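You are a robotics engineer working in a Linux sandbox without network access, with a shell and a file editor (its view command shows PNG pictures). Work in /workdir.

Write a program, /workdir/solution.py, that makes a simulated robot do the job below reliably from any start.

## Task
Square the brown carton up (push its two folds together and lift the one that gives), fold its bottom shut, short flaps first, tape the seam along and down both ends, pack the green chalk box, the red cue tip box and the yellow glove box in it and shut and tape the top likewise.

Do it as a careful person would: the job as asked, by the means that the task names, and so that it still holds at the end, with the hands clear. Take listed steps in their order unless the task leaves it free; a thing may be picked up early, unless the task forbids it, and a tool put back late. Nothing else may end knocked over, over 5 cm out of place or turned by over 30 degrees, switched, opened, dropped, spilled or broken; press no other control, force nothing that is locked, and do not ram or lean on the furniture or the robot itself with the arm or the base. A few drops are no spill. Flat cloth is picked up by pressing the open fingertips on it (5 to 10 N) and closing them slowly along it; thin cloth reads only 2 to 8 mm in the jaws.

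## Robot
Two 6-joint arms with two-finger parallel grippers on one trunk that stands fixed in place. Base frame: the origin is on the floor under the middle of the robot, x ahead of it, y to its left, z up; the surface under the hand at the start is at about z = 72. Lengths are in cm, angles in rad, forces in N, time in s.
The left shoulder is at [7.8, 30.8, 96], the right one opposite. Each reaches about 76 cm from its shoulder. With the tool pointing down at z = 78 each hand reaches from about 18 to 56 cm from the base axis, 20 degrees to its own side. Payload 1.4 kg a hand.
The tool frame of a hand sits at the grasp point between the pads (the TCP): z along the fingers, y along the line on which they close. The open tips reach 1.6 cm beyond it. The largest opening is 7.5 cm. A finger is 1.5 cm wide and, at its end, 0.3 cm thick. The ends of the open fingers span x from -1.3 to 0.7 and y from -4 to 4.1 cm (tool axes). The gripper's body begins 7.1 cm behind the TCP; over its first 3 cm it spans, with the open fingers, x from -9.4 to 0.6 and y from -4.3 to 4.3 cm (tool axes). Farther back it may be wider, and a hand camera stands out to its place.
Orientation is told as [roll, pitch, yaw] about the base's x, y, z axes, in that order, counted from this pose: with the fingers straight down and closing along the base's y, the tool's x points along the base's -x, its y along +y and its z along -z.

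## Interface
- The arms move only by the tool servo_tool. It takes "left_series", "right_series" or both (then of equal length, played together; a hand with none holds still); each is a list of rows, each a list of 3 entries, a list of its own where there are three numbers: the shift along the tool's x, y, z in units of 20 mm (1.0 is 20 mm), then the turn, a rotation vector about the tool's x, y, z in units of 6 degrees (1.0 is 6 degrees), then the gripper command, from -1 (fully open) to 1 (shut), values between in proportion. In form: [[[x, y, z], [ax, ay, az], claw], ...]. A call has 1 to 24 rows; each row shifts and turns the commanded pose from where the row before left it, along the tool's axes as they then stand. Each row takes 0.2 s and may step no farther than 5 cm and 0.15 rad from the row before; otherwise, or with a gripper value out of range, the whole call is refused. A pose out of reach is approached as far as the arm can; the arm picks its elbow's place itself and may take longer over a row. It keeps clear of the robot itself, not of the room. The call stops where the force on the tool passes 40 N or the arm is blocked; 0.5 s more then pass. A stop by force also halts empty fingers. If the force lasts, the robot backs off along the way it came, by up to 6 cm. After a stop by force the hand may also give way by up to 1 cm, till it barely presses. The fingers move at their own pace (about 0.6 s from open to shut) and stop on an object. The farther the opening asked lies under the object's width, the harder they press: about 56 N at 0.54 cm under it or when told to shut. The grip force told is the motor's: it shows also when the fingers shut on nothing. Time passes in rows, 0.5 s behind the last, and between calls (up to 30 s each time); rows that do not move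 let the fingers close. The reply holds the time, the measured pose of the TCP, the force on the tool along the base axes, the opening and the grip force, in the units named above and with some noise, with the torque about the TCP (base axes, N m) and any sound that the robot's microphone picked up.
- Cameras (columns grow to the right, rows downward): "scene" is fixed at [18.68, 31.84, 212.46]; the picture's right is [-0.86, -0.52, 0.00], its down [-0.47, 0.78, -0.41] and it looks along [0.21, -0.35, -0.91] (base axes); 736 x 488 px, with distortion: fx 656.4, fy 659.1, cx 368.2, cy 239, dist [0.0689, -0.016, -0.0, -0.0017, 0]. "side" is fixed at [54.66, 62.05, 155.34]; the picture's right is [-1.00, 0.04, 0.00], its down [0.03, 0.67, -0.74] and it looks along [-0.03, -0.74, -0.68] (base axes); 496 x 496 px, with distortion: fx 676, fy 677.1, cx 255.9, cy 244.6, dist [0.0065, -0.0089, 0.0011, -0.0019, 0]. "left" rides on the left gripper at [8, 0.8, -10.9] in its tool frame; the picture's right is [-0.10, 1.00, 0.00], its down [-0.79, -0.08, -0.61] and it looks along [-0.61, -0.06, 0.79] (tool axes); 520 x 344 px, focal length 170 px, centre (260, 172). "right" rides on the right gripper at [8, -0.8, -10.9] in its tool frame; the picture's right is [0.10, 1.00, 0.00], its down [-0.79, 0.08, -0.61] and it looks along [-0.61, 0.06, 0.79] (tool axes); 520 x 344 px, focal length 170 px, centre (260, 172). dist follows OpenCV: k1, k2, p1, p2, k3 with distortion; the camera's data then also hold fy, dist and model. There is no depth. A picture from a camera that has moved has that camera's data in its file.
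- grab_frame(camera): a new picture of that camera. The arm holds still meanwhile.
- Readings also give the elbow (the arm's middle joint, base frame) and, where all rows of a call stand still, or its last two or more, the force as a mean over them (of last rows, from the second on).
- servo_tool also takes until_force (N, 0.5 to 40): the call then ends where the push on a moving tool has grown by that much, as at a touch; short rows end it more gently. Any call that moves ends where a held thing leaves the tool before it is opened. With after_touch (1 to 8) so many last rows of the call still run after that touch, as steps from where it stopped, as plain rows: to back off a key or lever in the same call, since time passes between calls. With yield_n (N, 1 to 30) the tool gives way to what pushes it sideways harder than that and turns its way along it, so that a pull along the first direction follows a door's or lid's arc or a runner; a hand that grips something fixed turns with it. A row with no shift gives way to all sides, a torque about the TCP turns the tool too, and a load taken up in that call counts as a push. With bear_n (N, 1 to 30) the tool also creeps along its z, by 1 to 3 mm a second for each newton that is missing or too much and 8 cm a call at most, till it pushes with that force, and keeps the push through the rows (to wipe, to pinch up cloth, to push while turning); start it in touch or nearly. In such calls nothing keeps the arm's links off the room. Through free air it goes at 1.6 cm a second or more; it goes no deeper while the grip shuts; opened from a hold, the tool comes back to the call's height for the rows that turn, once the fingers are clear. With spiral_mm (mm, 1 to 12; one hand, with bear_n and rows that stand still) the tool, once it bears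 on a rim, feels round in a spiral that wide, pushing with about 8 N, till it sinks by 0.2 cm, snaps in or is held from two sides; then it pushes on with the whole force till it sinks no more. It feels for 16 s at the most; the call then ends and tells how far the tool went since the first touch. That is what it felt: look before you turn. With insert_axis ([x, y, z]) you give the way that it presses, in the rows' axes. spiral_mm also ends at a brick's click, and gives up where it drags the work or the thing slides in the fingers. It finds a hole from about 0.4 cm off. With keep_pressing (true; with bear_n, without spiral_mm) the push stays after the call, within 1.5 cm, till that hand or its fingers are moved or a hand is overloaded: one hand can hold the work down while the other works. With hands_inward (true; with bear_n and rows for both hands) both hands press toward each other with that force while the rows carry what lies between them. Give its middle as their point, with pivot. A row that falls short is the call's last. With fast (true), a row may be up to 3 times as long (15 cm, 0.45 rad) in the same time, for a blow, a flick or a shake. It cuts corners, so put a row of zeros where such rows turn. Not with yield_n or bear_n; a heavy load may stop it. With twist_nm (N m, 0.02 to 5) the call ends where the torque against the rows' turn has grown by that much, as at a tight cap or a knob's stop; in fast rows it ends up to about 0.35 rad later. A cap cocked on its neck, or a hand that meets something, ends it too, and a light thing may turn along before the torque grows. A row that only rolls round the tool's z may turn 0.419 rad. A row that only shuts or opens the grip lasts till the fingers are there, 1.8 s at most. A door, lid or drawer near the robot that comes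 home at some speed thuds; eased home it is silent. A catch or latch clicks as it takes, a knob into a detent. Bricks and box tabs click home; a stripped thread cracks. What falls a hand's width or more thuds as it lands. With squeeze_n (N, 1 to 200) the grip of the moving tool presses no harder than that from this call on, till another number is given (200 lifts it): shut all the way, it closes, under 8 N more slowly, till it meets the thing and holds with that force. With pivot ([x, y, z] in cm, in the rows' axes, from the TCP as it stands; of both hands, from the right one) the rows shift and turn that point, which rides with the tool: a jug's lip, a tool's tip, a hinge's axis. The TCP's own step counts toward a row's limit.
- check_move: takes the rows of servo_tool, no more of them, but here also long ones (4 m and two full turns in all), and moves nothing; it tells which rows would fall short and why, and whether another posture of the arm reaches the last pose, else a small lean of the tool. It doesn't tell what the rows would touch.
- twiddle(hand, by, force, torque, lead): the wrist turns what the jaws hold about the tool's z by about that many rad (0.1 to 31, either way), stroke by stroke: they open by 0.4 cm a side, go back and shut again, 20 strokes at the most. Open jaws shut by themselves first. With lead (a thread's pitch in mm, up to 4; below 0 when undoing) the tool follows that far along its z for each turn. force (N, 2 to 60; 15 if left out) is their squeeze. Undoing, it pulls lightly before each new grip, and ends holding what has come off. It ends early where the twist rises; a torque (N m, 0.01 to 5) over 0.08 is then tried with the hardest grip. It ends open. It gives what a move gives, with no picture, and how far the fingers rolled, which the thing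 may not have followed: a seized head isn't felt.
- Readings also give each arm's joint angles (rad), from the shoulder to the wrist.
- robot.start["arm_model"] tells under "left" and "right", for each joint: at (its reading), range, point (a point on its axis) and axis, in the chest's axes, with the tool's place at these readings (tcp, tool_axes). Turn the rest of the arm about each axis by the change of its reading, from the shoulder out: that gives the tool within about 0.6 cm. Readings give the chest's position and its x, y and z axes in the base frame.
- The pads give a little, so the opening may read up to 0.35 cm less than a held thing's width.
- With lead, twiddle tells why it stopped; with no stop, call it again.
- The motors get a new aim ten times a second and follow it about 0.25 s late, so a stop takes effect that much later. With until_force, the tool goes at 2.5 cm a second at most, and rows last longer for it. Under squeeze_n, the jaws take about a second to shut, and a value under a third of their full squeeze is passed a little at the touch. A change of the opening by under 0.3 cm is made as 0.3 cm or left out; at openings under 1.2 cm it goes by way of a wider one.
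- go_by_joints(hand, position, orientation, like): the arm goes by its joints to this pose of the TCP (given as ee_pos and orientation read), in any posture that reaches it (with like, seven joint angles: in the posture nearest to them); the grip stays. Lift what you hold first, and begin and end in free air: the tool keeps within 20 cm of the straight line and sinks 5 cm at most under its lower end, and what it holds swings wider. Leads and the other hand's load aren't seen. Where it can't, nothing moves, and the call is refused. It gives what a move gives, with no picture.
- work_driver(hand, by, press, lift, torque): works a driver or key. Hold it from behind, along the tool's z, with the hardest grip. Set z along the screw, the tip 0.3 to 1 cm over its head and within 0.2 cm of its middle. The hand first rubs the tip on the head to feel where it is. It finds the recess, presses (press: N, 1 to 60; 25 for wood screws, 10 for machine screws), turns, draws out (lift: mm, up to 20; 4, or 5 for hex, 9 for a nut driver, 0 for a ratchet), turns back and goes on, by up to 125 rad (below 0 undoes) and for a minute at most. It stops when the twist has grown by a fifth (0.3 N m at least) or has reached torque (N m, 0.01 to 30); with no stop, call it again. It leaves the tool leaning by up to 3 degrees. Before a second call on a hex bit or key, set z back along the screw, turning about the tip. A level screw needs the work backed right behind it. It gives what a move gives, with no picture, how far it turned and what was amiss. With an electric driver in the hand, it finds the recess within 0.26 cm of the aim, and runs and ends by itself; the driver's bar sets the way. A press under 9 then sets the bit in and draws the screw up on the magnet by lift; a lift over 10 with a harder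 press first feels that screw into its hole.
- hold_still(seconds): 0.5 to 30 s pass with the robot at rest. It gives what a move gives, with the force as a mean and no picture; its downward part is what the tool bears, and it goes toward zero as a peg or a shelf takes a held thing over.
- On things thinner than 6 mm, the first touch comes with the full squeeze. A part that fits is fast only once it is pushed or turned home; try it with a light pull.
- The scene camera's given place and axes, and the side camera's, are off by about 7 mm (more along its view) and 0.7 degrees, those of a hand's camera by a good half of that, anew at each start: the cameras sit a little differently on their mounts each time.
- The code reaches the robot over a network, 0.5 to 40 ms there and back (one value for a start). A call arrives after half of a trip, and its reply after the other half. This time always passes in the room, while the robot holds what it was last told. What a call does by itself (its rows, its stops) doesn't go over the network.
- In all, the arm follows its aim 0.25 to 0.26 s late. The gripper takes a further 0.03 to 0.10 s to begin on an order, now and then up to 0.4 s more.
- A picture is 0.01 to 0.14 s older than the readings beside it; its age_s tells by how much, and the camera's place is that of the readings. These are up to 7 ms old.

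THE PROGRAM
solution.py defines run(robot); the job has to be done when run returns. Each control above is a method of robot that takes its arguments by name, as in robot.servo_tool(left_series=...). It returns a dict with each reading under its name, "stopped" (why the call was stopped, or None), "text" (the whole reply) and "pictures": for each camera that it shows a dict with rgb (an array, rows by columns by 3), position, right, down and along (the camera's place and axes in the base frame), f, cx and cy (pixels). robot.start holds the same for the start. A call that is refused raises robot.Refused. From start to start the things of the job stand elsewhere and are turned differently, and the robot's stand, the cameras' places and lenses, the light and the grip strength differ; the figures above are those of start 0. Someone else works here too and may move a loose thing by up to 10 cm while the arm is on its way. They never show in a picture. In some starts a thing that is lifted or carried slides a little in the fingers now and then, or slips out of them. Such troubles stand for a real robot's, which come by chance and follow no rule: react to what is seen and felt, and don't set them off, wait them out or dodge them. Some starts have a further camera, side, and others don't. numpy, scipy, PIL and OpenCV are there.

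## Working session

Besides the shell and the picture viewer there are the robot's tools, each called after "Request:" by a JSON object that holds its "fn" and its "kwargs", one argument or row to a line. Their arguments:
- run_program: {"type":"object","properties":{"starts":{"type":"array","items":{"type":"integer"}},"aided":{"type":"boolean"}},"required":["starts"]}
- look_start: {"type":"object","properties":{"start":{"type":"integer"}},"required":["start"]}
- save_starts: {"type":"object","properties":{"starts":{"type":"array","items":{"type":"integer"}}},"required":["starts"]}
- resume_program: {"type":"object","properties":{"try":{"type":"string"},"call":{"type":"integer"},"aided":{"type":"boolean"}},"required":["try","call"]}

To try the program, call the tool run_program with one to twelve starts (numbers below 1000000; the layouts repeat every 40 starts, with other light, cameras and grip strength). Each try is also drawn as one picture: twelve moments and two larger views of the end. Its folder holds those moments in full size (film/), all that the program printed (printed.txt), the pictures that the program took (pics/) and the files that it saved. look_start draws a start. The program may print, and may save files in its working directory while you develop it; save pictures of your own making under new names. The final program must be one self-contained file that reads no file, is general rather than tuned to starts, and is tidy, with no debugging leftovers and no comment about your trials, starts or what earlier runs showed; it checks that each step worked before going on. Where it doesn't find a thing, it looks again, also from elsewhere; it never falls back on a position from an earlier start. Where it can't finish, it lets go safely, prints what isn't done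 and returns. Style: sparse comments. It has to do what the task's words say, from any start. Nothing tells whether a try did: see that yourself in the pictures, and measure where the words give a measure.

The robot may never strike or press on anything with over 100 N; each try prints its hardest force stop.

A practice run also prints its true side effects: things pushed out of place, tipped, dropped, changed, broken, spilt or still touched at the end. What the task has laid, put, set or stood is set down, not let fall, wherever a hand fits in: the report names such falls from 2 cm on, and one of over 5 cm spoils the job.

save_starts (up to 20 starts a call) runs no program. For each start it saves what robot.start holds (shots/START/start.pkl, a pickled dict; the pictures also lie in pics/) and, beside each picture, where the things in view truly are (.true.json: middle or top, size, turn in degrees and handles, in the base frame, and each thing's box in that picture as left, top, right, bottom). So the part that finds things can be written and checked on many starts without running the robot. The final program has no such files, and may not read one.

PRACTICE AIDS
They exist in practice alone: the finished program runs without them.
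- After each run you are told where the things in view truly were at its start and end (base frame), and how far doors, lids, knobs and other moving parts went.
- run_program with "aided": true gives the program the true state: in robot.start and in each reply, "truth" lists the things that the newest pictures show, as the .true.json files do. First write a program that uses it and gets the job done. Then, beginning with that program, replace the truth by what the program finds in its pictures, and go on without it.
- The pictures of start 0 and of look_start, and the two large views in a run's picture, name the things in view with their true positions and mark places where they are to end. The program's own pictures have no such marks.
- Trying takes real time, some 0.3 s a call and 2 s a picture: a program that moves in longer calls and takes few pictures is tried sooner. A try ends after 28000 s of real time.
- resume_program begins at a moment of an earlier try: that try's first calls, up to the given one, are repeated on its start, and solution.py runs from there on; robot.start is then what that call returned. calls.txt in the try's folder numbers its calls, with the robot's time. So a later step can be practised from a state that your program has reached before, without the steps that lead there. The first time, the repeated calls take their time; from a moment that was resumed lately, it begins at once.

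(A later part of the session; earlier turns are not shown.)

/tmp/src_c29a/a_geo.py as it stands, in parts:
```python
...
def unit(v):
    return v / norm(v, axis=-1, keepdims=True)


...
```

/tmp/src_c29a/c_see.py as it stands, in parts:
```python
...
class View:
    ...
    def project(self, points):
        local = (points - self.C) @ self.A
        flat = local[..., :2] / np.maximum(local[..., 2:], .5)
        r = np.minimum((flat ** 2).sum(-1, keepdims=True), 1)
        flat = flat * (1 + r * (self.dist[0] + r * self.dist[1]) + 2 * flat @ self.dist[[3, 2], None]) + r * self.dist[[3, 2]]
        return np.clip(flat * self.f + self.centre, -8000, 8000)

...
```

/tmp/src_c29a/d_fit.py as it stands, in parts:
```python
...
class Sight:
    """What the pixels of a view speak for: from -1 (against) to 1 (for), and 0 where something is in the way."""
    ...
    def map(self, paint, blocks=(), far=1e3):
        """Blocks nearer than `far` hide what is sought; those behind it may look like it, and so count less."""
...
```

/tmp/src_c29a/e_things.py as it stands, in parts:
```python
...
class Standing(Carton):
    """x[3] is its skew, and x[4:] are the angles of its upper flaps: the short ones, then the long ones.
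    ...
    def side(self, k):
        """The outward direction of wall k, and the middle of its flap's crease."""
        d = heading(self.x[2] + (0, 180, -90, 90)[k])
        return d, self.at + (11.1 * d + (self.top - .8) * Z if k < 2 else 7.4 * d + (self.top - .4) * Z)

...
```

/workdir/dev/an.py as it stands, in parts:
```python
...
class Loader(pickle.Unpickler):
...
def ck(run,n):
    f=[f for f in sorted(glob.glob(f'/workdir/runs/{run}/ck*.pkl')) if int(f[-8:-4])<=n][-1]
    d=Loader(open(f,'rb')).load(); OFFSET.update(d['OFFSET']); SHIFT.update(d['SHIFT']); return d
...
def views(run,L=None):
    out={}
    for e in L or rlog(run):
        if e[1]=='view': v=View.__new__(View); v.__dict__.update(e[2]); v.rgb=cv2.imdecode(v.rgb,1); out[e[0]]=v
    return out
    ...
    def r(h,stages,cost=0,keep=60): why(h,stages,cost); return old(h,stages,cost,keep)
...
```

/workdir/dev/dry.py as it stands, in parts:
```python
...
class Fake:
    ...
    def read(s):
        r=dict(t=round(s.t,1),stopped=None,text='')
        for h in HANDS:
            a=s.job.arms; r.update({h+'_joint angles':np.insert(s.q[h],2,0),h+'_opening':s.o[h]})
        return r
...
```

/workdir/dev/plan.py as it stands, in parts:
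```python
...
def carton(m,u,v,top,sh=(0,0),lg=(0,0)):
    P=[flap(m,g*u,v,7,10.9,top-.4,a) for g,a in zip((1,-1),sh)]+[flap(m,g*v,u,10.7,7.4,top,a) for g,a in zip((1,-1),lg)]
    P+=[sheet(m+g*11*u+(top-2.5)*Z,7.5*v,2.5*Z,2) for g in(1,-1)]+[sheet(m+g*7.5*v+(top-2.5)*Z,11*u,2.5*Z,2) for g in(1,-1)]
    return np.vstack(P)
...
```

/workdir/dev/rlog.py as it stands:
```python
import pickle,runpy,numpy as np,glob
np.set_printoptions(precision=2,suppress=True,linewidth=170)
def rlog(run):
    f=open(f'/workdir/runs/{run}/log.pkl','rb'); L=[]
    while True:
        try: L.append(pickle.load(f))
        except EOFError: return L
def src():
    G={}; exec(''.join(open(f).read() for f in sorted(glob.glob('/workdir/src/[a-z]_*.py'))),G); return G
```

```bash
cd /workdir; awk '/STEP 5/{p=1} p' runs/131_start325/trace.txt | cut -c1-200 | head -90
```

```text
 420   795 STEP 5 turning it over
 420   795  plan picking right room0.8 cpu0.0
 424   801   see green box None [22.1 1.9 59.5]  f0.63/0.9 cpu0.4
 429   808   see green box off0.4 [22.4 1.9 58.0]  f0.66/2.5 f0.64/2.8 cpu0.6
 429   808  plan picking right room1.2 cpu0.0
 430   813  ACT picking
 433   819  done picking
 445   842   see green box off1.0 [30.1 -15.0 -75.9]  f0.60/2.0 f0.56/2.5 cpu0.6
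 445   842  plan on_axle left right room3.0 cpu1.2
 450   853   see carton off0.2 [42.4 -3.5 141.9 -3.0 92.0 92.0 90.0 90.0]  f0.90/2.2 cpu0.6
 450   853  ACT on_axle
 457   865  done on_axle
 462   872   see carton off0.8 [34.8 2.2 142.1]  f0.79/2.9 cpu0.5
 462   872   hyp Toppled [34.8 2.2 142.1] f0.79/2.9 s1247
 462   872   hyp Standing [37.2 1.0 142.2 -2.5 92.0 92.1 90.0 90.0] f0.67/3.0 s1117
 462   872   hyp Standing [37.1 1.1 141.6 -3.6 -0.0 -0.0 0.0 -0.0] f0.69/3.0 s1182
 462   872   tape [1.0 1.0 0.6 -0.4 0.4 0.0]
 467   879   see carton off2.0 [35.6 1.9 143.0 8.7 92.0 92.1 90.0 90.0]  f0.70/3.0 cpu0.5
 467   879  plan on_axle left right room3.0 cpu1.2
 472   890   see carton off2.0 [37.2 0.9 143.3 -1.3 92.0 92.1 90.0 90.0]  f0.84/2.5 cpu0.5
 472   890  plan on_axle left right room3.0 cpu1.2
 475   902  ACT on_axle
 494   932   see carton off0.1 [30.7 4.4 145.5 2.9 -0.0 0.0 0.0 -0.0]  f0.83/2.9 cpu0.5
 494   932   hyp Standing [30.7 4.4 145.5 2.8 -0.0 0.1 0.0 -0.0] f0.83/2.9 s1485
 494   932   hyp Standing [30.5 4.4 145.8 3.2 92.0 92.1 90.0 89.9] f0.81/2.9 s1384
 494   932   hyp Toppled [29.0 5.0 147.6] f0.68/2.7 s1128
 494   932   tape [0.3 0.5 0.5 0.0 0.3 0.0]
 499   936   see carton off0.0 [30.5 4.4 145.8 3.8 92.0 92.1 90.0 89.9]  f0.82/2.9 cpu0.5
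 499   936  TROUBLE the carton has slipped from the fingertips @ act:1753 < act:2767 < perform:2209 < perform:2769 < tip:2258 < act:2587
 508   945   see carton off0.1 [30.4 4.3 145.6 3.8 92.0 92.1 90.0 89.9]  f0.81/2.9 cpu0.5
 508   945  plan on_axle left right room2.5 cpu1.2
 514   960   see carton off0.3 [30.4 4.4 146.4 2.2 92.0 92.1 90.0 89.9]  f0.88/1.7 cpu0.6
 514   960  ACT on_axle
 521   972  done on_axle
 526   981   see carton off7.0 [27.9 6.1 153.8]  f0.70/2.9 f0.70/2.9 cpu1.5
 526   981   hyp Toppled [27.8 6.2 154.1] f0.70/2.9 s1157
 526   981   hyp Standing [29.1 6.0 149.1 4.5 92.1 92.1 90.0 89.9] f0.83/3.0 s1444
 526   981   hyp Standing [29.3 5.9 149.8 3.5 0.0 0.0 -0.0 -0.0] f0.86/3.0 s1559
 526   981   tape [0.3 0.6 0.8 0.0 0.3 0.0]
 532   992   see carton off0.4 [29.0 5.9 150.1 4.1 92.1 92.1 90.0 89.9]  f0.77/2.9 cpu0.5
 532   992  plan on_axle left right room1.4 cpu1.2
 534  1006      ! [('right hand out of reach, approached as far as the arm can', "row 24 (row 24: the arm would meet the robot's body; short by 0.4 cm and 0.017 rad)")]
 539  1007   see carton off0.2 [28.8 5.9 150.3 3.2 92.1 92.1 90.0 89.9]  f0.83/1.7 cpu0.6
 539  1007  ACT on_axle
 546  1019  done on_axle
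 552  1031   see carton off8.2 [27.2 7.1 160.0]  f0.69/2.7 f0.69/2.7 cpu1.7
 552  1031   hyp Toppled [27.2 7.1 159.9] f0.69/2.7 s1115
 552  1031   hyp Standing [28.7 6.6 156.5 2.6 92.1 92.1 90.0 89.8] f0.81/2.9 s1323
 552  1031   hyp Standing [29.0 6.6 156.7 2.6 0.0 0.0 -0.0 -0.0] f0.83/2.9 s1416
 552  1031   tape [0.3 0.5 0.7 -0.1 0.3 0.0]
 557  1039   see carton off0.1 [28.8 6.6 156.5 2.3 92.1 92.1 90.0 89.8]  f0.79/2.9 cpu0.5
 557  1039  plan on_axle left right room2.2 cpu1.3
 559  1052      ! [('right hand out of reach, approached as far as the arm can', "row 21 (row 21: the arm would meet the robot's body; short by 0.6 cm and 0.035 rad)")]
 562  1052   see carton off0.4 [28.6 6.7 157.2 1.9 92.1 92.1 90.0 89.8]  f0.84/1.7 cpu0.7
 562  1052  ACT on_axle
 569  1064  done on_axle
 575  1073   see carton off9.9 [28.0 7.8 171.8]  f0.70/2.7 f0.69/2.7 cpu1.7
 575  1073   hyp Toppled [28.0 7.8 171.7] f0.69/2.7 s1215
 575  1073   hyp Standing [28.4 7.6 163.6 1.0 92.1 92.1 90.0 89.8] f0.78/2.7 s1409
 575  1073   hyp Standing [28.5 7.7 163.8 0.5 0.0 0.0 0.0 -0.0] f0.80/2.7 s1509
 575  1073   tape [0.4 0.3 0.7 0.1 0.3 0.0]
 581  1084   see carton off0.3 [28.3 7.5 162.8 3.7 92.1 92.1 90.0 89.8]  f0.78/2.9 cpu0.5
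 581  1084  plan on_axle left right room2.4 cpu1.2
 586  1097   see carton off0.2 [28.4 7.4 162.4 4.8 92.1 92.2 90.0 89.8]  f0.77/2.6 cpu0.6
 586  1097  ACT on_axle
 604  1128   see carton off0.2 [28.9 9.6 163.7 2.6 -0.0 0.0 0.0 -0.0]  f0.84/2.9 cpu0.5
 604  1128   hyp Standing [28.9 9.6 163.7 2.6 -0.0 0.0 0.0 -0.0] f0.84/2.9 s1660
 604  1128   hyp Standing [28.6 9.5 164.3 4.4 92.1 92.2 90.0 89.8] f0.82/2.9 s1520
 604  1128   hyp Toppled [26.9 9.5 166.5] f0.70/2.7 s1308
 604  1128   tape [0.5 0.4 0.8 0.3 0.0 0.0]
 609  1132   see carton off0.1 [28.6 9.5 164.0 4.5 92.1 92.2 90.0 89.8]  f0.81/2.9 cpu0.5
 609  1132  TROUBLE the carton has slipped from the fingertips @ act:1753 < act:2767 < perform:2209 < perform:2769 < tip:2258 < act:2587
 618  1141   see carton off0.0 [28.6 9.5 164.0 4.7 92.1 92.2 90.0 89.7]  f0.81/2.9 cpu0.5
 618  1141  plan on_axle left right room2.7 cpu1.1
 623  1153   see carton off0.1 [28.5 9.5 164.0 3.4 92.1 92.2 90.0 89.7]  f0.84/2.5 cpu0.6
 623  1153  ACT on_axle
 642  1186   see carton off0.1 [28.3 10.4 163.1 2.6 -0.0 0.0 0.0 -0.0]  f0.85/2.9 cpu0.5
 642  1186   hyp Standing [28.3 10.5 163.0 2.8 0.0 0.0 0.0 -0.0] f0.85/2.9 s1666
 642  1186   hyp Standing [28.0 10.4 163.6 3.5 92.1 92.2 90.1 89.7] f0.82/2.9 s1531
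 642  1186   hyp Toppled [26.3 10.4 166.6] f0.69/2.7 s1303
 642  1186   tape [0.5 0.5 0.8 0.2 0.0 0.0]
 647  1190   see carton off0.1 [28.0 10.4 163.7 3.4 92.1 92.2 90.1 89.7]  f0.82/2.9 cpu0.5
 647  1190  TROUBLE the carton has slipped from the fingertips @ act:1753 < act:2767 < perform:2209 < perform:2769 < tip:2258 < act:2587
 656  1199   see carton off0.1 [28.0 10.5 163.5 3.5 92.1 92.2 90.1 89.6]  f0.81/2.9 cpu0.5
 656  1199  plan on_axle left right room2.4 cpu1.2
 658  1211      ! [('right hand out of reach, approached as far as the arm can', "row 22 (row 22: the arm would meet the robot's body; short by 0.3 cm and 0.035 rad)")]
 661  1211   see carton off0.2 [27.9 10.4 163.8 3.3 92.1 92.2 90.1 89.6]  f0.87/1.7 cpu0.6
 661  1211  ACT on_axle
 680  1242   see carton off0.1 [29.2 11.8 166.7 0.9 0.0 0.0 0.0 -0.0]  f0.80/2.9 cpu0.5
 680  1242   hyp Standing [29.2 11.8 166.7 0.8 0.0 0.0 0.0 -0.0] f0.80/2.9 s1500
```

View /workdir/runs/131_start325/film.png

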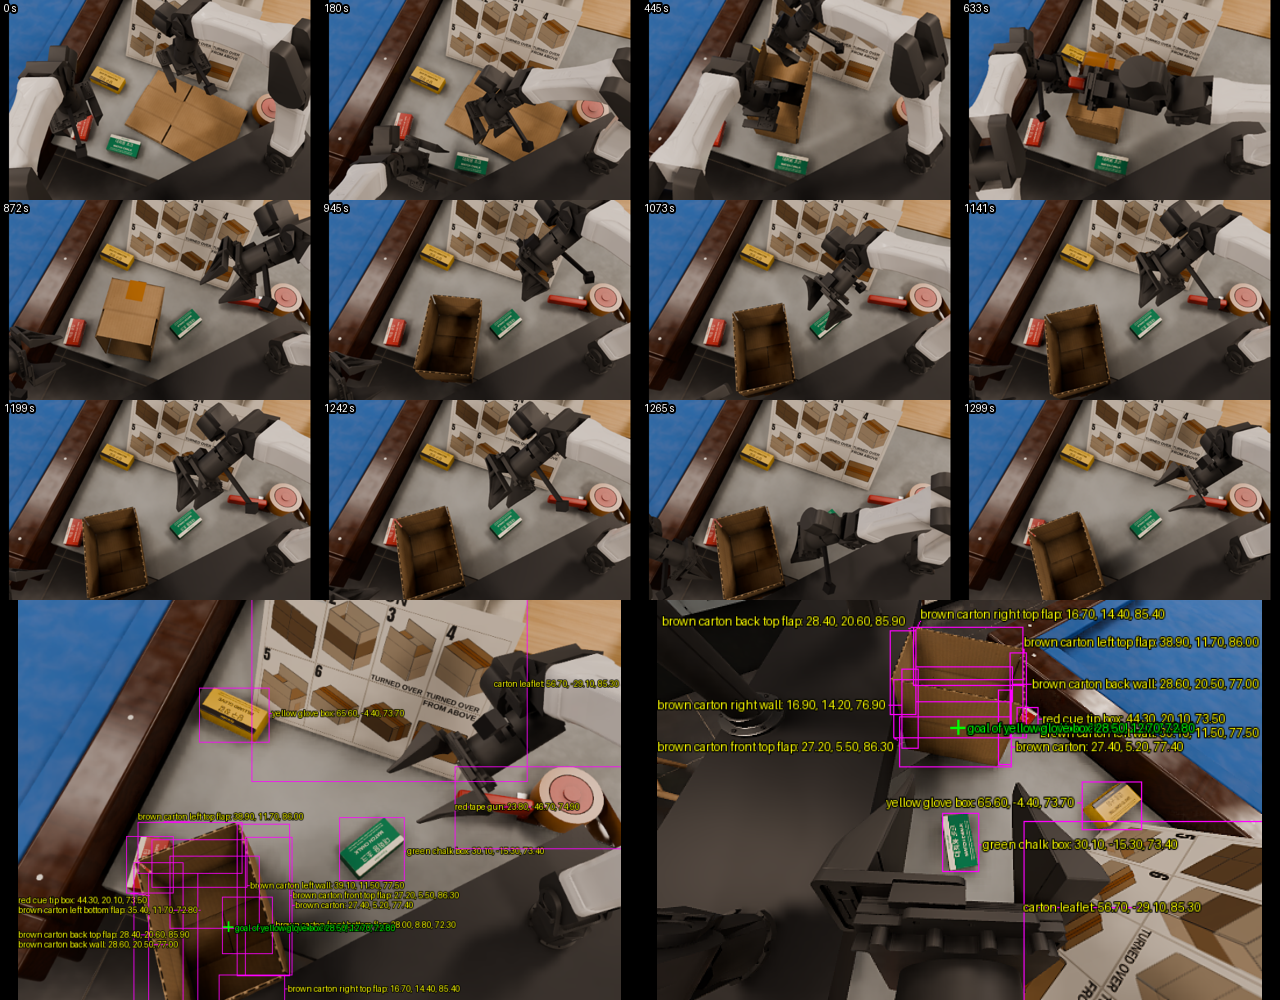

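```bash
cd /workdir && cat src/g_bench.py
```

```text
# ---------------------------------------------------------------- keeping track of the table

# Joint angles from which the hand cameras see the table from many sides; the last ones are the arms' rest.
TOUR = {'left': vec([.21, -.35, 2.18, .69, .85, -1.83], [.31, .71, .62, 1.42, .96, -1.59], [.74, -.03, 1.65, 1.06, 1.61, -1.8],
                    [1.1, -.55, 2.46, .4, 2.14, -1.68], [.4, -.05, 1.74, .76, 1.26, .23], [.51, .72, .58, 1.35, 1.24, -.08],
                    [.12, .48, 1.13, 1.41, .8, 1.74], [.33, -.47, 2.37, .36, 1.07, 1.66], [1.04, -.6, 2.5, .19, 1.72, 1.39],
                    [.15, .28, 1.3, 1.18, 1.33, -.3], [.05, 0, 1.65, 1.15, 1, -.2]),
        'right': vec([.19, -.09, 1.63, 1.09, 1.33, -.15], [1.05, -.56, 2.17, .99, 2.1, -.2], [.95, -.4, 1.98, 1.4, 2.12, 1.71],
                     [.1, .23, 1.27, 1.41, 1.56, 1.88], [-.56, -.05, 1.85, 1.32, .7, 1.82], [-.6, -.2, 1.7, 1.5, 1.6, 1.5],
                     [-.5, .05, 1.45, 1.5, 1.6, -1.5], [.13, .43, 1.09, 1.36, 1.5, -1.88], [.71, -.46, 2.12, .91, 1.95, -1.86],
                     [-.57, -.5, 2.1, 1.19, .88, -1.77], [-.35, -.1, 1.72, 1.35, .95, -.7])}
UNSEEN = block(vec(70, 0, 85), 55 * X, 150 * Y, 13 * Z)
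EYE, GAZES = vec(8, 0, -10.9), unit(vec([-.22, 0, 1], [-.25, .85, 1], [-.25, -.85, 1]))


class Bench:
    """What lies where."""

    def __init__(self, arms):
        self.arms, self.eyes, self.white = arms, Eyes(arms), {}
        self.carton, self.gun, self.boxes = Lying([0, 0, -135, 2]), Gun([0, 0, -45]), [Box(paint) for paint in BOXES]
        self.fixed, self.loose, self.sights = [TOP, UNSEEN], [], []
        self.scene = vec(*arms.robot.start['pictures']['scene']['position'])

    def blocks(self, *without):
        without += tuple(load.thing for load in self.arms.load.values())
        return self.fixed + [grown(b, .6) for thing in self.loose if thing not in without and not thing.floor for b in thing.blocks()]

    def inside(self, points):
        """How far points lie from the table's front edge and from its left one."""
        return (points - self.corner) @ self.inward.T

    def safe(self, points):
        return self.inside(points).min((-1, -2)) + 2

    def go(self, h, goal):
        """Take a hand somewhere; tells whether the other one had to give way."""
        try:
            return self.arms.travel(h, goal, self.blocks())
        except NoWay:
            self.arms.travel(OTHER[h], TOUR[OTHER[h]][-1], self.blocks())
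            self.arms.travel(h, goal, self.blocks())
            return True

    def set_down(self, h, way=None):
        """Set down what a hand holds, by default where it was taken."""
        arms, load = self.arms, self.arms.load[h]
        way = way or load.origin
        self.go(h, Way(way.p + 7 * Z, way.R))
        arms.move(step=1.5, **{h: Way(way.p + 1.5 * Z)})
        arms.move(step=.4, **{h: Way(way.p - .3 * Z)})
        arms.load[h], load.thing.x = EMPTY, load.thing.carried(load.origin, *way[:2])
        arms.move(rows=2, **{h: Way()})
        arms.grip(h, way.opening)
        arms.move(**{h: Way(way.p + 7 * Z)})

    def tour(self):
        arms, views = self.arms, []
        for h in HANDS:
            p = arms.goal(h)[0]
            arms.move(**{h: Way(vec(*p[:2], max(p[2], 103.5)) + 3 * unit((BASE[h] - p) * [1, 1, 0]))})
        for h in HANDS:
            arms.travel(h, TOUR[h][-1], [UNSEEN])
        for h in HANDS:
            for angles in TOUR[h]:
                arms.travel(h, angles, [UNSEEN])
                views.append(self.eyes.shoot(h))
        return views + [self.eyes.shoot('scene')]

    def survey(self):
        views = self.tour()
        points = self.eyes.calibrate(views)
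        for camera in (*HANDS, 'scene'):
            plain = np.vstack([cv2.remap(view.rgb, np.float32(view.project(GRID[25:55, 50:90])), None, 1).reshape(-1, 3)
                               for view in views if view.camera == camera]).astype(float)
            self.white[camera] = np.median(plain[(plain.min(1) > 70) & (plain.max(1) < 1.3 * plain.min(1))], 0)
        sights = [Sight(view, self.white[view.camera]) for view in views]
        self.corner, away = table_corner(sights)
        self.furnish(away, leaflet(points))
        back, along = np.moveaxis(self.inside(GRID), -1, 0)
        table = (back > 0) & (back < 42) & (along > 0)
        for thing, where in ((self.carton, along < 60), *((box, along < 35) for box in self.boxes),
                             (self.gun, (along > 45) & (GRID[..., 1] < -20) & (GRID[..., 0] > 7))):
            self.find(thing, sights, table & where)
            self.loose.append(thing)
        self.fence()

    def furnish(self, away, tent):
        """Beyond the table's left edge there is a rail, and at its back the leaflet."""
        along = np.cross(away, Z)
        self.inward = np.array([away, along])
        self.fixed = [TOP, block(self.corner + 30 * away - 30.5 * along, 90 * away, 30 * along, 9 * Z)] + (
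            tent or [block(self.corner + 50 * away + 40 * along, 12 * away, 30 * along, 27 * Z)])

    def fence(self):
        """What lies beyond the gun is not part of the job."""
        away, along = self.inward
        self.fixed.append(block(self.corner + 40 * away + (self.inside(self.gun.at)[1] + 47) * along, 40 * away, 30 * along, 7 * Z))

    def search(self, thing, sights, where):
        blocks = self.blocks(thing)[1:]
        votes = np.where(where, heat(sights, thing.paint, thing.height, blocks), np.float32(-1))
        plain, keen = peak(votes, thing.across), peak(np.maximum(votes, 0), thing.across)
        return max((self.search_at(thing, sights, at, blocks) for at in [plain, keen][:1 + (norm(plain - keen) > 5)]),
                   key=lambda found: found.score)

    def search_at(self, thing, sights, at, blocks):
        sights = sorted(sights, key=lambda sight: -sight.shows(at + thing.height * Z, thing.across / 2))[:6]
        tries = [fit(sights, thing.shape, [*(at - thing.ahead * heading(yaw))[:2], yaw, *thing.x[3:]],
                     thing.roaming * vec(*thing.spread), blocks, 10) for yaw in thing.x[2] + vec(*thing.turns)]
        return fit(sights, thing.shape, max(tries, key=lambda found: found.score).x, thing.spread, blocks)

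    def find(self, thing, sights, where):
        found = self.search(thing, sights, where)
        if found.fill > thing.least and found.seen > 1.5:
            thing.x = found.x
        else:
            thing.x[:2] = found.x[:2]
            if self.look(thing, 2.5) > 2:
                self.look(thing, 2.5)

    def behold(self):
        self.sights = [Sight(self.eyes.shoot(camera), self.white[camera]) for camera in (*HANDS, 'scene')]
        return self.sights

    def glance(self, thing, doubt=1, around=False, earlier=()):
        """Find a thing anew from where the hands are; gives how far off it was, or None if it is not seen well."""
        sights = [*earlier, *self.behold()]
        found = fit(sights, thing.shape, thing.x, doubt * vec(*thing.spread), self.blocks(thing)[1:])
        if around and (found.fill < thing.least + .15 or thing.gap(found.x) > 3):
            other = self.search(thing, sights, norm(GRID - thing.at - thing.ahead * thing.axes[:, 0], axis=-1) < 16)
            found = other if other.score > found.score + 3 else found
        if around and isinstance(thing, Box):
            other = fit(sights, thing.tipped().shape, found.x, 1.5 * vec(*thing.spread), self.blocks(thing)[1:])
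            if other.score > 1.08 * found.score > 0:
                thing.size, found = thing.tipped().size, other
        trusted = (1.2, 3, np.inf)[around + int(found.seen > 1.2)]
        if found.fill < thing.least or found.seen < .5 or thing.gap(found.x) > trusted:
            return None
        off, thing.x = thing.gap(found.x), found.x
        return off

    def slip(self):
        """How far the roller of the held gun is from where it should be, in the gun's axes."""
        def shape(x):
            Q = axes @ spin(1, x[:, 3] * DEG)
            return {'roll': (p + x[:, :3] @ axes.T)[:, None, None] + (GUN_PAINTS['roll'] - HOLD[0]) @ np.swapaxes(Q, 1, 2)[:, None]}

        (p, R), load = self.arms.pose('right'), self.arms.load['right']
        axes, sights = R @ HOLD[1].T, [Sight(self.eyes.shoot(h), self.white[h], False) for h in HANDS]
        found = fit(sights, shape, np.zeros(4), (.5, .3, 1, 2))
        if found.fill < .4 or self.arms.width('right') < 1.2:
            raise Trouble('the gun is not in the fingers as it was taken')
        off = found.x[:3] + (spin(1, found.x[3] * DEG) - np.eye(3)) @ (ROLLER - HOLD[0])
        if norm(off) > 2.2:
            self.arms.load['right'] = load._replace(origin=load.origin._replace(p=load.origin.p - self.gun.axes @ found.x[:3]))
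            raise Trouble('the gun has slid in the fingers')
        return off

    def tape_seen(self, carton):
        """What the last pictures say for tape (up to 1) or against it: at four spots of the seam, and down the two ends."""
        u, v, top = carton.side(0)[0], carton.side(2)[0], carton.at + carton.top * Z
        spots = [(top + along * u, Z) for along in (-8.5, -3, 3, 8.5)] + [(top + 11.4 * out - 1.8 * Z, out) for out in (u, -u)]
        votes = [[cv2.remap(sight.map('tape'), np.float32([sight.view.project(spot + np.outer((-1, 0, 1), v))]), None, 1).mean()
                  for sight in self.sights if unit(sight.view.C - spot) @ out > .2] for spot, out in spots]
        return vec(*(max(filter(None, row), default=0) for row in votes))

    def watch(self, h, thing, avoid=NOTHING, variant=0, ends=False):
        """Take a hand to where its camera sees a thing and the scene camera still does; it peers under the plate sideways."""
        arms, point = self.arms, thing.at + thing.height * Z + thing.ahead * thing.axes[:, 0]
        spots, now = thing.outline() + thing.height / 2 * Z, place(*arms.goal(h), EYE[None])
        under = distance(spots, [UNDER_PLATE]).min() < 0
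        R = cone(-Z, (0, 15, 30, 45, 60), 12 if under else 8)
        i, j, far = combinations(range(len(R)), range(3 if under else 1), vec(20, 27, 36))
        R, gaze = R[i], apply(R[i], GAZES[j])
        eye = point - (far + thing.across)[:, None] * gaze
        P, rays = eye - R @ EYE, (spots - eye[:, None]) @ R
        missed = (abs(np.arctan2(-rays[..., 0], rays[..., 2]) / DEG - 11) > 17).mean(1)
        shaded = (distance(np.linspace(spots, eye[:, None], 20), [PLATE]).min(0) < .5).mean(1)
        cost = (3 * (1 - gaze @ unit(heading(SIDE[h] * (70 + 40 * variant)) - 1.3 * Z)) + 4 * missed + 32 * shaded ** 2
                + .2 * norm(joints(h, P, R)[0] - arms.aim[h], axis=1) + (far > 30) / 2 + np.maximum(SIDE[h] * P[:, 1], 0) / 12
                + abs(variant) * np.maximum(3 - norm(eye - now, axis=1) / 4, 0))
        if ends:
            out = -SIDE[h] * thing.side(0)[0]
            cost += 25 * np.maximum(.45 - unit(eye - point - 11.4 * out) @ out, 0)
        load, blocks = arms.load[h], [grown(b, 1.5) for b in self.blocks()] + [PLATE, grown(TOP, 7)]
        options = rate(h, [Stage(P, R, blocks, 7.5, 0 * Z, load.balls)], cost, 200)
        hulls, line = options.hulls[0], unit(self.scene - point)
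        aside = (norm(np.cross(hulls[..., :3] - point, line), axis=-1) - hulls[..., 3]).min(1)
        spare = np.minimum(options.room, apart(hulls, np.vstack([arms.hull(OTHER[h]), avoid])) - 3.5)
        best = (1.5 * worth(spare) - options.cost + .15 * np.minimum(aside, thing.across)).argmax()
        i = options.index[best]
        goal = Way(P[i], R[i], None if load.weight else 7.5) if spare[best] > 0 else TOUR[h][-1]
        self.go(h, goal)

    def look(self, thing, doubt=1.5, ends=False):
        """Look at a thing with all cameras, and again from elsewhere if it is not seen well."""
        earlier = []
        for variant in (0, -1, 1):
            for h in HANDS:
                try:
                    self.watch(h, thing, variant=variant, ends=ends)
                except Trouble:
                    self.arms.let_go()
            off = self.glance(thing, doubt, True, earlier)
            if off is not None:
                return off
            earlier += self.sights
        raise Trouble(f'the {thing.name} is not to be seen')

    def adopt(self, carton):
        self.loose[self.loose.index(self.carton)] = self.carton = carton

    def seek(self, *states):
        """The carton as it would lie in each of these states, the likeliest first; the hands keep high above it."""
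        for h in HANDS:
            self.arms.travel(h, TOUR[h][-1], self.blocks() + [UNSEEN])
        sights, where, fits = self.behold(), norm(GRID - self.carton.at, axis=-1) < 30, []
        for state in states:
            self.adopt(state)
            fits.append(self.search(state, sights, where))
        return [states[i].but(fits[i].x) for i in np.argsort([-found.score for found in fits])]

    def identify(self, *states):
        """Find out in which of these states the carton is; the first one is expected.

        It has the same outline either way up, and only the tape tells which it is."""
        self.adopt(states[0])
        for h in HANDS:
            with suppress(Trouble):
                self.watch(h, self.carton)
        seen = self.glance(self.carton, 2, True) is not None
        fits = [fit(self.sights, state.shape, state.x, 3 * vec(*state.spread), self.blocks(self.carton)[1:]) for state in states]
        best = np.argmax([found.score + (300 * self.tape_seen(state.but(found.x))[:4].mean() if state.taped else 0)
                          for state, found in zip(states, fits)])
        if best or not seen:
            self.adopt(states[best].but(fits[best].x))
            self.look(self.carton, 2)
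```

```bash
cd /workdir && grep -H ' tape \[' runs/131_start*/trace.txt | sed 's/runs.131_start//; s/.trace.txt//' | grep -v '^325' | cut -c1-70; grep ' tape \[' runs/131_start325/trace.txt | head -3; cat dev/ends.py | head -40
```

```text
324: 316   638   tape [0.1 0.7 1.0 1.0 1.0 0.0]
324: 333   668   tape [-0.4 -0.0 -0.2 0.6 0.0 0.0]
324: 632  1207   tape [1.0 1.0 1.0 1.0 1.0 1.0]
324: 693  1325   tape [1.0 1.0 1.0 1.0 1.0 1.0]
326: 383   753   tape [1.0 1.0 1.0 1.0 1.0 1.0]
326: 400   781   tape [1.0 -0.5 -0.5 -0.4 0.2 0.0]
326: 708  1343   tape [1.0 1.0 1.0 1.0 1.0 0.9]
327: 298   606   tape [1.0 1.0 1.0 1.0 1.0 1.0]
327: 315   635   tape [1.0 -0.5 -0.5 -0.1 -0.1 0.0]
327: 660  1247   tape [1.0 1.0 1.0 1.0 1.0 1.0]
328: 374   748   tape [1.0 1.0 1.0 1.0 1.0 0.0]
328: 405   801   tape [-0.3 -0.3 -0.2 -0.2 0.1 0.0]
328: 727  1385   tape [1.0 1.0 1.0 1.0 1.0 1.0]
329: 377   773   tape [1.0 1.0 1.0 1.0 1.0 1.0]
329: 395   805   tape [1.0 -0.4 -0.4 -0.4 0.1 0.0]
329: 717  1389   tape [1.0 1.0 1.0 1.0 1.0 1.0]
330: 283   568   tape [1.0 1.0 1.0 1.0 1.0 1.0]
330: 300   597   tape [-0.6 -0.5 -0.5 -0.4 0.4 0.0]
330: 650  1214   tape [1.0 1.0 1.0 1.0 1.0 1.0]
331: 289   575   tape [1.0 1.0 1.0 1.0 1.0 1.0]
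331: 306   604   tape [-0.6 0.7 -0.4 -0.3 0.3 0.0]
331: 624  1173   tape [1.0 1.0 1.0 1.0 1.0 1.0]
332: 384   730   tape [1.0 1.0 1.0 1.0 1.0 0.0]
332: 401   761   tape [0.5 -0.5 -0.4 -0.1 0.2 0.0]
332: 728  1364   tape [1.0 1.0 1.0 1.0 1.0 1.0]
333: 368   723   tape [1.0 1.0 1.0 1.0 1.0 1.0]
333: 386   755   tape [-0.5 -0.3 -0.3 -0.4 -0.6 0.0]
333: 713  1338   tape [1.0 1.0 1.0 1.0 1.0 1.0]
 360   675   tape [1.0 1.0 1.0 1.0 1.0 1.0]
 420   795   tape [1.0 1.0 1.0 1.0 1.0 1.0]
 462   872   tape [1.0 1.0 0.6 -0.4 0.4 0.0]
"""ends.py run-prefix…: both end walls, rectified, after bottom taping (upright carton) and after top taping"""
from an import *
rows=[]
for run in sorted(r.split('/')[-1] for a in sys.argv[1:] for r in glob.glob(f'/workdir/runs/{a}*')):
    A=acts(run,'taping')
    if not A: continue
    L=rlog(run); V=views(run,L); G_=[(e[0],e[2]) for e in L if e[1]=='glance' and e[2]['cls']=='Standing' and e[3] is not None and e[2]['d'].get('upright')]
    if not G_: continue
    tops=[a for a in A if a[0]>G_[0][0]]; row=[]
    if not tops: continue
    spans=[[(m,g,range(m-2,m+1)) for m,g in G_ if m<tops[0][0]],[(m,g,range(m-2,99999)) for m,g in G_ if m>tops[-1][1]][:1]]
    for span in spans:
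        for sgn in (1,-1):
            best=(-9,None)
            for m,g,ks in span:
                c=Standing(g['d']['x'],True); u,w=c.side(0)[0],c.side(2)[0]; p=c.at+5.2*Z+11.4*sgn*u
                for k in V:
                    if k in ks:
                        v=V[k]; s,t=np.meshgrid(np.linspace(-9,9,144),np.linspace(6.5,-6.5,104)); px=v.project(p+s[...,None]*w*sgn+t[...,None]*Z)
                        ok=((px>0)&(px<v.rgb.shape[1::-1])).all(-1).mean()*(((p-v.C)@v.A[:,2])>0)
                        im=cv2.remap(v.rgb[...,::-1],np.float32(px),None,1); br=(im[...,2]>1.25*im[...,0]+3).mean()
                        q=unit(v.C-p)@u*sgn*v.f[0]/norm(v.C-p)*ok**3*br
                        if q>best[0]: best=q,im
            im=best[1] if best[0]>0 else np.zeros((104,144,3),np.uint8); im=np.uint8(np.clip(im*(140/max(np.median(im[...,2]),20)),0,255))
            cv2.putText(im,run[9:]+'BT'[span is spans[1]]+'NF'[sgn<0],(2,12),0,.4,(0,255,0),1); row.append(im)
    rows+=row
sheet(rows,12)
```

```bash
cd /workdir && sed -n 1,75p src/d_fit.py; sed -n '/^class Standing/,/^class Box/p' src/e_things.py; cat dev/an.py
```

```text
# ---------------------------------------------------------------- finding things

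# Hue (degrees), its tolerance and half the usual saturation.
PAINTS = {'brown': (44.5, 10.5, .19), 'yellow': (22, 12, .2), 'red': (85, 11, .25), 'green': (-63, 22, .14),
          'tape': (40, 12, .5)}
GRID = np.stack(np.meshgrid(np.arange(-5., 95), np.arange(-75., 55), [TABLE], indexing='ij'), -1)[:, :, 0]


class Sight:
    """What the pixels of a view speak for: from -1 (against) to 1 (for), and 0 where something is in the way."""

    def __init__(self, view, white, loads=True):
        self.view, self.maps, hulls = view, {}, []
        for h, (angles, width, held) in view.arms.items():
            c = chain(h, angles + OFFSET[h])
            body = skin(c, width, held if loads else NOTHING)
            hulls += ([body[norm(body[:, :3] - view.C, axis=1) > 6] + [0, 0, 0, .25], links(c)] if h == view.camera
                      else [body + [0, 0, 0, .6], hull(c)])
        hulls, blocks = np.vstack(hulls), [grown(b, .4) for b in TRUNK]
        rows, columns = view.rgb.shape[:2]
        pixels = np.stack(np.meshgrid(np.arange(1.5, columns, 4), np.arange(1.5, rows, 4)), -1)
        self.rays = (view.rays(pixels.reshape(-1, 2)) @ view.A.T).reshape(*pixels.shape[:2], 3)
        away = hulls[:, :3] - view.C
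        far = norm(away, axis=1)
        wide = np.sqrt(np.maximum(1 - ((hulls[:, 3] + .015 * far) / far) ** 2, 0))
        self.hidden = (self.rays @ unit(away[wide > 0]).T > wide[wide > 0]).any(-1) | (self.depth(blocks) < np.inf)
        r, g, b = np.moveaxis(cv2.GaussianBlur(view.rgb.astype(np.float32), (0, 0), .6) / np.float32(unit(white) * 3 ** .5), -1, 0)
        self.level = (r + g + b) / 3
        self.hue, self.strength = np.arctan2(r - g, g - b) / DEG, np.hypot(r - g, g - b) / (self.level + 10)
        middle = self.depth([block(vec(36, -5, TABLE), 18 * X, 28 * Y, .1 * Z)]) < np.inf
        plain = self.level[self.shown(self.hidden | ~middle) & (self.strength < .08)]
        self.level /= np.percentile(plain, 75) if len(plain) > 200 else white.mean()

    def depth(self, blocks):
        found = np.full(self.rays.shape[:2], np.inf)
        for b in blocks:
            dual = np.linalg.inv(b[1:])
            start, pace = (self.view.C - b[0]) @ dual, self.rays @ dual + 1e-9
            enter, leave = ((-np.sign(pace) - start) / pace).max(-1), ((np.sign(pace) - start) / pace).min(-1)
            found = np.where(np.maximum(enter, 0) < leave, np.minimum(found, enter), found)
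        return found

    def shown(self, hidden):
        return cv2.resize(np.float32(hidden), self.level.shape[::-1]) < .3

    def shows(self, point, radius):
        """How well the surroundings of a point are seen."""
        spots = np.int32(self.view.project(point + radius * heading(np.arange(0, 360, 30))) // 4)
        within = ((spots >= 0) & (spots < self.hidden.shape[::-1])).all(1)
        free = ~self.hidden[spots[within, 1], spots[within, 0]]
        return free.sum() * self.view.f[0] / (norm(point - self.view.C) + 20) * (self.view.A[:, 2] @ (point - self.view.C) > 0)

    def likeness(self, paint):
        if paint == 'table':
            return np.minimum(2 - self.strength / .07, (self.level - .52) / .1)
        if paint == 'dark':
            return (.5 - self.level) / .12
        if paint == 'roll':
            return np.max([np.minimum(self.likeness(other), most) for other, most in (('tape', 1), ('hub', .2), ('brown', 0))], 0)
        if paint == 'hub':
            return np.maximum(self.likeness('red'), np.minimum((.3 - self.level) / .08, 0))
        hue, tolerance, half = PAINTS[paint]
        value = np.minimum(2 * self.strength / half - 2, (tolerance - abs(self.hue - hue)) / 3)
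        label = np.minimum(np.maximum(self.level - 1.1, .4 - self.level) / .1 - 1, 0)
        return np.where(self.strength < .2, np.maximum(value, label), value) if paint in BOXES else value

    def map(self, paint, blocks=(), far=1e3):
        """Blocks nearer than `far` hide what is sought; those behind it may look like it, and so count less."""
        if paint not in self.maps:
            self.maps[paint] = np.clip(self.likeness(paint), -1, 1).astype(np.float32)
        depth = self.depth(blocks)
        votes = self.maps[paint] * self.shown(self.hidden | (depth < far))
        return np.where(self.shown(depth < np.inf), votes, np.minimum(votes, .3 * votes))

class Standing(Carton):
    """x[3] is its skew, and x[4:] are the angles of its upper flaps: the short ones, then the long ones.

    Only a long flap that is half shut shows well in its outline; the others are known from what the hands have done."""
    height, across = 8, 16

    @property
    def spread(self):
        return np.r_[1, 1, 4, 3, .01, .01, np.where((self.x[6:] > 8) & (self.x[6:] < 89), 10, .01)]

    @property
    def taped(self):
        return self.x[6:].min() > 89

    def __init__(self, x, upright=False):
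        super().__init__(x)
        self.upright, self.top = upright, 10.7 if upright else 18.1

    def sheets(self, x):
        long, short = np.broadcast_to(11.3 * X, (len(x), 3)), 7.7 * heading(x[:, 3] - 90)
        out, along = np.stack([long, -long, short, -short], 1), np.stack([short, -short, -long, long], 1)
        flap, wall = 3.75 * tilted(Z, unit(np.cross(along, Z)), x[:, 4:]), 0 * out + self.top / 2 * Z
        hinge = out * [.98, .97, 1] + (self.top - vec(.7, .7, .3, .3))[:, None] * Z
        found = [(out + wall, along, wall), (hinge + flap, .96 * along, flap)]
        if self.upright:
            found.append((0 * out[:, :1] + .6 * Z, long[:, None], short[:, None]))
        return [np.concatenate(column, 1) for column in zip(*found)]

    def rim(self):
        return Thing.rim(self.but([0, 90, 90, 90, 90], 3))

    def tipped(self):
        return Toppled([*(self.at + 8.7 * self.axes[:, 0])[:2], self.x[2]])

    def side(self, k):
        """The outward direction of wall k, and the middle of its flap's crease."""
        d = heading(self.x[2] + (0, 180, -90, 90)[k])
        return d, self.at + (11.1 * d + (self.top - .8) * Z if k < 2 else 7.4 * d + (self.top - .4) * Z)

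    def on_flap(self, k, angle, radius, gap):
        """A point over the outer face of flap k, and that face's direction."""
        d, crease = self.side(k)
        face = tilted(d, Z, angle)
        return crease + radius * tilted(Z, -d, angle) + gap * face, face


class Toppled(Carton):
    """On an end wall, open toward its x."""
    spread, height, across = (1, 1, 4), 11, 16

    def tipped(self):
        return Standing([*(self.at - 8.4 * self.axes[:, 0])[:2], self.x[2], 0, 0, 0, 0, 0], True)

    def sheets(self, x):
        m, a, b = (s[..., ::-1] for s in self.tipped().sheets(np.zeros((len(x), 8))))
        return m + [-9.1, 0, 11.4], a, b
import sys,os,pickle,glob,re; sys.path.insert(0,'/workdir/dev')
os.environ['OMP_NUM_THREADS']=os.environ['OPENBLAS_NUM_THREADS']='1'
from rlog import src,rlog
import numpy as np
GG=src(); globals().update(GG)
np.set_printoptions(precision=2,suppress=True,linewidth=190)
class Loader(pickle.Unpickler):
    def persistent_load(s,k): return None if k=='robot' else GG[k]
def ck(run,n):
    f=[f for f in sorted(glob.glob(f'/workdir/runs/{run}/ck*.pkl')) if int(f[-8:-4])<=n][-1]
    d=Loader(open(f,'rb')).load(); OFFSET.update(d['OFFSET']); SHIFT.update(d['SHIFT']); return d
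def calls(run): return {e[0]:e for e in rlog(run) if e[1] not in('view','glance','state')}
def q(r,h): return np.delete(r[h+'_joint angles'],2)
def views(run,L=None):
    out={}
    for e in L or rlog(run):
        if e[1]=='view': v=View.__new__(View); v.__dict__.update(e[2]); v.rgb=cv2.imdecode(v.rgb,1); out[e[0]]=v
    return out
def moves(run,a,b,hands=HANDS,frame_=None):
    """tip positions after calls a..b in a frame (origin, axes)"""
    ck(run,a); C=calls(run); o,A=frame_ or (0*Z,np.eye(3))
    for n in range(a,b+1):
        if n in C and 'left_joint angles' in C[n][3]:
            r=C[n][3]; s=''
            for h in hands: c=chain(h,q(r,h)+OFFSET[h]); s+=' %s tip%s F%s w%.1f'%(h[0],(c.P+c.R@TIP-o)@A,np.round(vec(*r[h+'_force'])@A),r[h+'_opening'])
            print(n,'%.0f'%r['t'],s)
    for h in hands: print(h,'z',c.R[:,2]@A if h==hands[-1] else chain(h,q(r,h)+OFFSET[h]).R[:,2]@A,'x',chain(h,q(r,h)+OFFSET[h]).R[:,0]@A)
def glances(run): return {e[0]:e[2] for e in rlog(run) if e[1]=='glance'}
def flatframe(run,n):
    f=glances(run)[n]['T']['brown carton']; return vec(*f['centre'][:2],72),spin(2,f['yaw']*DEG)
def survey(run):
    """bench and sights of the tour"""
    d=ck(run,min(n for n in [int(f[-8:-4]) for f in glob.glob(f'/workdir/runs/{run}/ck*.pkl')] if n>0)); b=d['job'].bench; V=list(views(run).values())[:23]
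    for v in V: v.C,v.A=v.told; OFFSET0={h:OFFSET[h].copy() for h in HANDS}
    S={h:SHIFT[h].copy() for h in HANDS}
    for v in V:
        if v.camera in HANDS:
            h=v.camera; at,axes=b.eyes.mount[h]; C,A=v.told; v.told=C,A
        v.C,v.A=b.eyes.locate(v,b.eyes.fix[v.camera])
    return d,b,[Sight(v,b.white[v.camera]) for v in V]
def draw(v,shape,x,col=(0,255,0),im=None,k=1):
    im=cv2.resize(v.rgb[...,::-1],None,fx=k,fy=k,interpolation=cv2.INTER_CUBIC) if im is None else im
    for paint,pol in shape(vec(*x)[None]).items(): cv2.polylines(im,np.int32((v.project(pol[0])+.5)*k*16-8),True,col,1,cv2.LINE_AA,4)
    return im
def crop(im,v,p,r,k=1,size=300):
    c=(v.project(p)+.5)*k; r=r*v.f[0]/norm(p-v.C)*k; M=np.float32([[size/2/r,0,size/2-c[0]*size/2/r],[0,size/2/r,size/2-c[1]*size/2/r]]); return cv2.warpAffine(im,M,(size,size),flags=cv2.INTER_CUBIC)
def sheet(ims,cols,name='a'):
    ims=list(ims)+[0*ims[0]]*(-len(ims)%cols); cv2.imwrite(f'/workdir/v/{name}.jpg',np.vstack([np.hstack(ims[i:i+cols]) for i in range(0,len(ims),cols)]))
def gun_x(T): g=T['red tape gun']; return vec(*(vec(*g['centre'])+spin(2,g['yaw']*DEG)@[3.75,.85,0])[:2],g['yaw'])
def acts(run,name):
    out=[]
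    for l in open(f'/workdir/runs/{run}/trace.txt'):
        if ' ACT '+name in l: out.append([int(l.split()[0])])
        elif out and len(out[-1])==1 and (' done ' in l or 'TROUBLE' in l): out[-1]+=[int(l.split()[0]),l.strip()[11:50]]
    return out
def why(h,stages,cost=0,top=1):
    """per-stage margins of the best candidate"""
    o=RATE(h,stages,cost,top); n=max(len(s.P) if s.P.ndim>1 else 1 for s in stages); i=o.index[0]; out=[]
    for s in stages:
        P,R=np.broadcast_to(s.P,(n,3))[i],np.broadcast_to(s.R,(n,3,3))[i]; Q,m=joints(h,P,R); c=chain(h,Q); L=Q+spring(h,c,s.force)
        r=dict(lim=10*m,guard=guard(h,Q,s.opening),link=room(links(c),s.blocks),skin=3*room(skin(c,s.opening,s.held),s.blocks),led=min(10*slack(h,L),guard(h,L,s.opening))+.5); k=min(r,key=r.get)
        if k=='lim': k+=str(np.minimum(Q-OFFSET[h]-LOW,HIGH-Q+OFFSET[h]).argmin()+1 if slack(h,Q)<=m+1e-9 else 'R')
        if k in('skin','link'): k+='#%d'%np.argmin([room(skin(c,s.opening,s.held) if k=='skin' else links(c),[b]) for b in s.blocks])
        out.append('%s%.1f'%(k+':',min(r.values())))
    print('  ',h,'room%.1f cost%.1f'%(o.room[0],o.cost[0]),*out)
RATE=rate
def explain(f,G=None):
    G=G or GG; old=G['rate']
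    def r(h,stages,cost=0,keep=60): why(h,stages,cost); return old(h,stages,cost,keep)
    G['rate']=r
    try: p=f(); print('  plan room %.1f'%p.room); return p
    finally: G['rate']=old
def showglance(run,n,r=20,size=330,true=True):
    ck(run,n); L=rlog(run); V=views(run,L); g=[e[2] for e in L if e[1]=='glance' and e[0]==n][-1]; th=GG[g['cls']].__new__(GG[g['cls']]); th.__dict__.update(g['d']); ims=[]; S=[]
    for k in sorted(k for k in V if k<=n)[-3:]:
        v=V[k]; s=Sight(v,g['white'][v.camera]); S.append(s); p=th.at+th.height*Z
        ims.append(crop(draw(v,th.shape,th.x,k=2),v,p,r,2,size)); m=s.map(th.paint,g['blocks'][1:],norm(p-v.C)); ims.append(crop(cv2.cvtColor(np.uint8(127+127*m),cv2.COLOR_GRAY2BGR),v,p,r,1,size))
    return th,g,S,ims
```

```bash
cd /workdir && cat > /tmp/a.py <<'EOF'
from an import *
def votes(S,carton):
    u, v, top = carton.side(0)[0], carton.side(2)[0], carton.at + carton.top * Z
    def vote(p): return [cv2.remap(s.map('tape'), np.float32([s.view.project(p + np.outer((-1, 0, 1), v))]), None, 1).mean() for s in S if unit(s.view.C-p)[2]>.2]
    return np.array([[vote(top+a*u+b*v) for a in (-8.5,-3,3,8.5)] for b in (0,-5,5)])
for run in sorted(r.split('/')[-1] for a in sys.argv[1:] for r in glob.glob(f'/workdir/runs/{a}*')):
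    L=rlog(run); V=views(run,L); tr=open(f'/workdir/runs/{run}/trace.txt').read().split('\n')
    st={int(l.split()[3]):int(l.split()[0]) for l in tr if ' STEP ' in l}
    if 5 not in st: continue
    ck(run,st[5]); out=[]
    for e in L:
        if e[1]!='glance' or e[2]['cls']!='Standing' or not st[5]-3<=e[0]<=st.get(6,9999)+30: continue
        g=e[2]; x=g['d']['x']; up=g['d']['upright'] or run=='131_start325' and e[0]>490
        c=Standing([*x[:4],92,92,90,90]); S=[Sight(V[k],g['white'][V[k].camera]) for k in sorted(k for k in V if k<=e[0])[-3:]]
        w=votes(S,c); best=np.where(w==0,-9,w).max(-1); best[best<-2]=0
        con=np.where(w[0]==0,np.nan,w[0]-w[1:].max(0)); 
        out.append('%s%.1f/%.1f/%.1f'%('TU'[int(up)],best[0].mean(),best[0].mean()-best[1:].mean(),np.nanmean(con) if np.isfinite(con).any() else 0))
    print(run[-3:],*out[:9])
EOF
dev/py /tmp/a.py 131 127 2>&1 | grep -v Warn
```

```text
268 T1.0/1.5/1.1 T1.0/1.6/1.0 U0.4/0.0/-0.2 U-0.0/-0.2/-0.2
270 T1.0/1.5/1.4 T1.0/1.7/1.1 U0.6/0.3/-0.0
279 T1.0/1.6/1.4 T0.9/1.6/0.8 U0.4/0.2/-0.2 U0.2/0.2/0.5
Traceback (most recent call last):
  File "/tmp/a.py", line 15, in <module>
    w=votes(S,c); best=np.where(w==0,-9,w).max(-1); best[best<-2]=0
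  File "/tmp/a.py", line 5, in votes
    return np.array([[vote(top+a*u+b*v) for a in (-8.5,-3,3,8.5)] for b in (0,-5,5)])
           ~~~~~~~~^^^^^^^^^^^^^^^^^^^^^^^^^^^^^^^^^^^^^^^^^^^^^^^^^^^^^^^^^^^^^^^^^^
ValueError: setting an array element with a sequence. The requested array has an inhomogeneous shape after 2 dimensions. The detected shape was (3, 4) + inhomogeneous part.
```

```bash
cd /workdir && sed -i 's/ for s in S if unit(s.view.C-p)\[2\]>.2\]/*(unit(s.view.C-p)[2]>.2) for s in S]/' /tmp/a.py && dev/py /tmp/a.py 131 127 2>&1 | grep -v Warn
```

```text
268 T1.0/1.5/1.1 T1.0/1.6/1.0 U0.4/0.0/-0.2 U-0.0/-0.2/-0.2
270 T1.0/1.5/1.4 T1.0/1.7/1.1 U0.6/0.3/-0.0
279 T1.0/1.6/1.4 T0.9/1.6/0.8 U0.4/0.2/-0.2 U0.2/0.2/0.5
280 T1.0/1.3/0.8 T1.0/1.3/1.2 U0.4/0.1/-0.3 U-0.1/-0.1/-0.5
281 T1.0/1.4/1.2 T1.0/1.5/1.5 U0.4/0.0/-0.2 U0.3/0.2/0.4 U0.3/-0.0/-0.1
282 T1.0/1.4/1.0 T0.5/0.9/0.4 U0.3/-0.0/-0.1 U0.1/-0.1/-0.4
283 T1.0/1.4/1.1 T1.0/1.4/1.0 U0.5/0.4/0.1 U0.2/-0.1/-0.2 U0.1/0.0/-0.1
294 T1.0/1.7/1.5 T1.0/1.6/1.5 U0.9/0.5/0.0 U0.0/-0.2/0.0 U0.9/0.4/-0.0
324 T0.7/1.4/1.0 T0.7/1.2/1.1 U0.5/-0.2/-0.3 U0.0/-0.3/-0.8
325 T1.0/1.2/1.2 T1.0/1.3/0.7 T0.1/-0.1/-0.2 T0.5/0.3/0.4 U0.4/-0.1/-0.2 U0.4/-0.1/-0.2 U0.4/-0.0/-0.2 U0.3/0.1/-0.2 U0.4/0.0/-0.1
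326 T1.0/1.7/1.2 T1.0/1.6/1.1 U0.5/0.3/-0.1 U0.0/-0.0/0.0
327 T1.0/1.4/1.2 T1.0/1.4/0.9 U0.3/0.1/-0.2 U0.0/-0.1/-0.3 U0.2/0.0/-0.2
328 T1.0/1.2/0.8 T1.0/1.3/1.2 U0.5/0.2/-0.1 U0.0/-0.0/-0.2
329 T1.0/1.2/1.2 T1.0/1.4/0.6 U0.5/0.3/-0.2 U0.0/0.1/0.0
330 T1.0/1.5/1.2 T1.0/1.4/1.0 U0.5/0.3/-0.0 U0.3/0.0/-0.1 U0.5/0.2/-0.2
331 T1.0/1.4/1.1 T1.0/1.3/0.9 U0.2/-0.1/-0.2 U-0.0/-0.0/-0.1
332 T1.0/1.4/0.9 T1.0/1.5/1.4 U0.4/0.2/-0.0 U0.0/-0.0/0.0 U0.4/-0.0/-0.2
333 T1.0/1.2/1.2 T1.0/1.2/0.9 U0.4/-0.0/-0.2 U0.1/-0.2/-0.2
```

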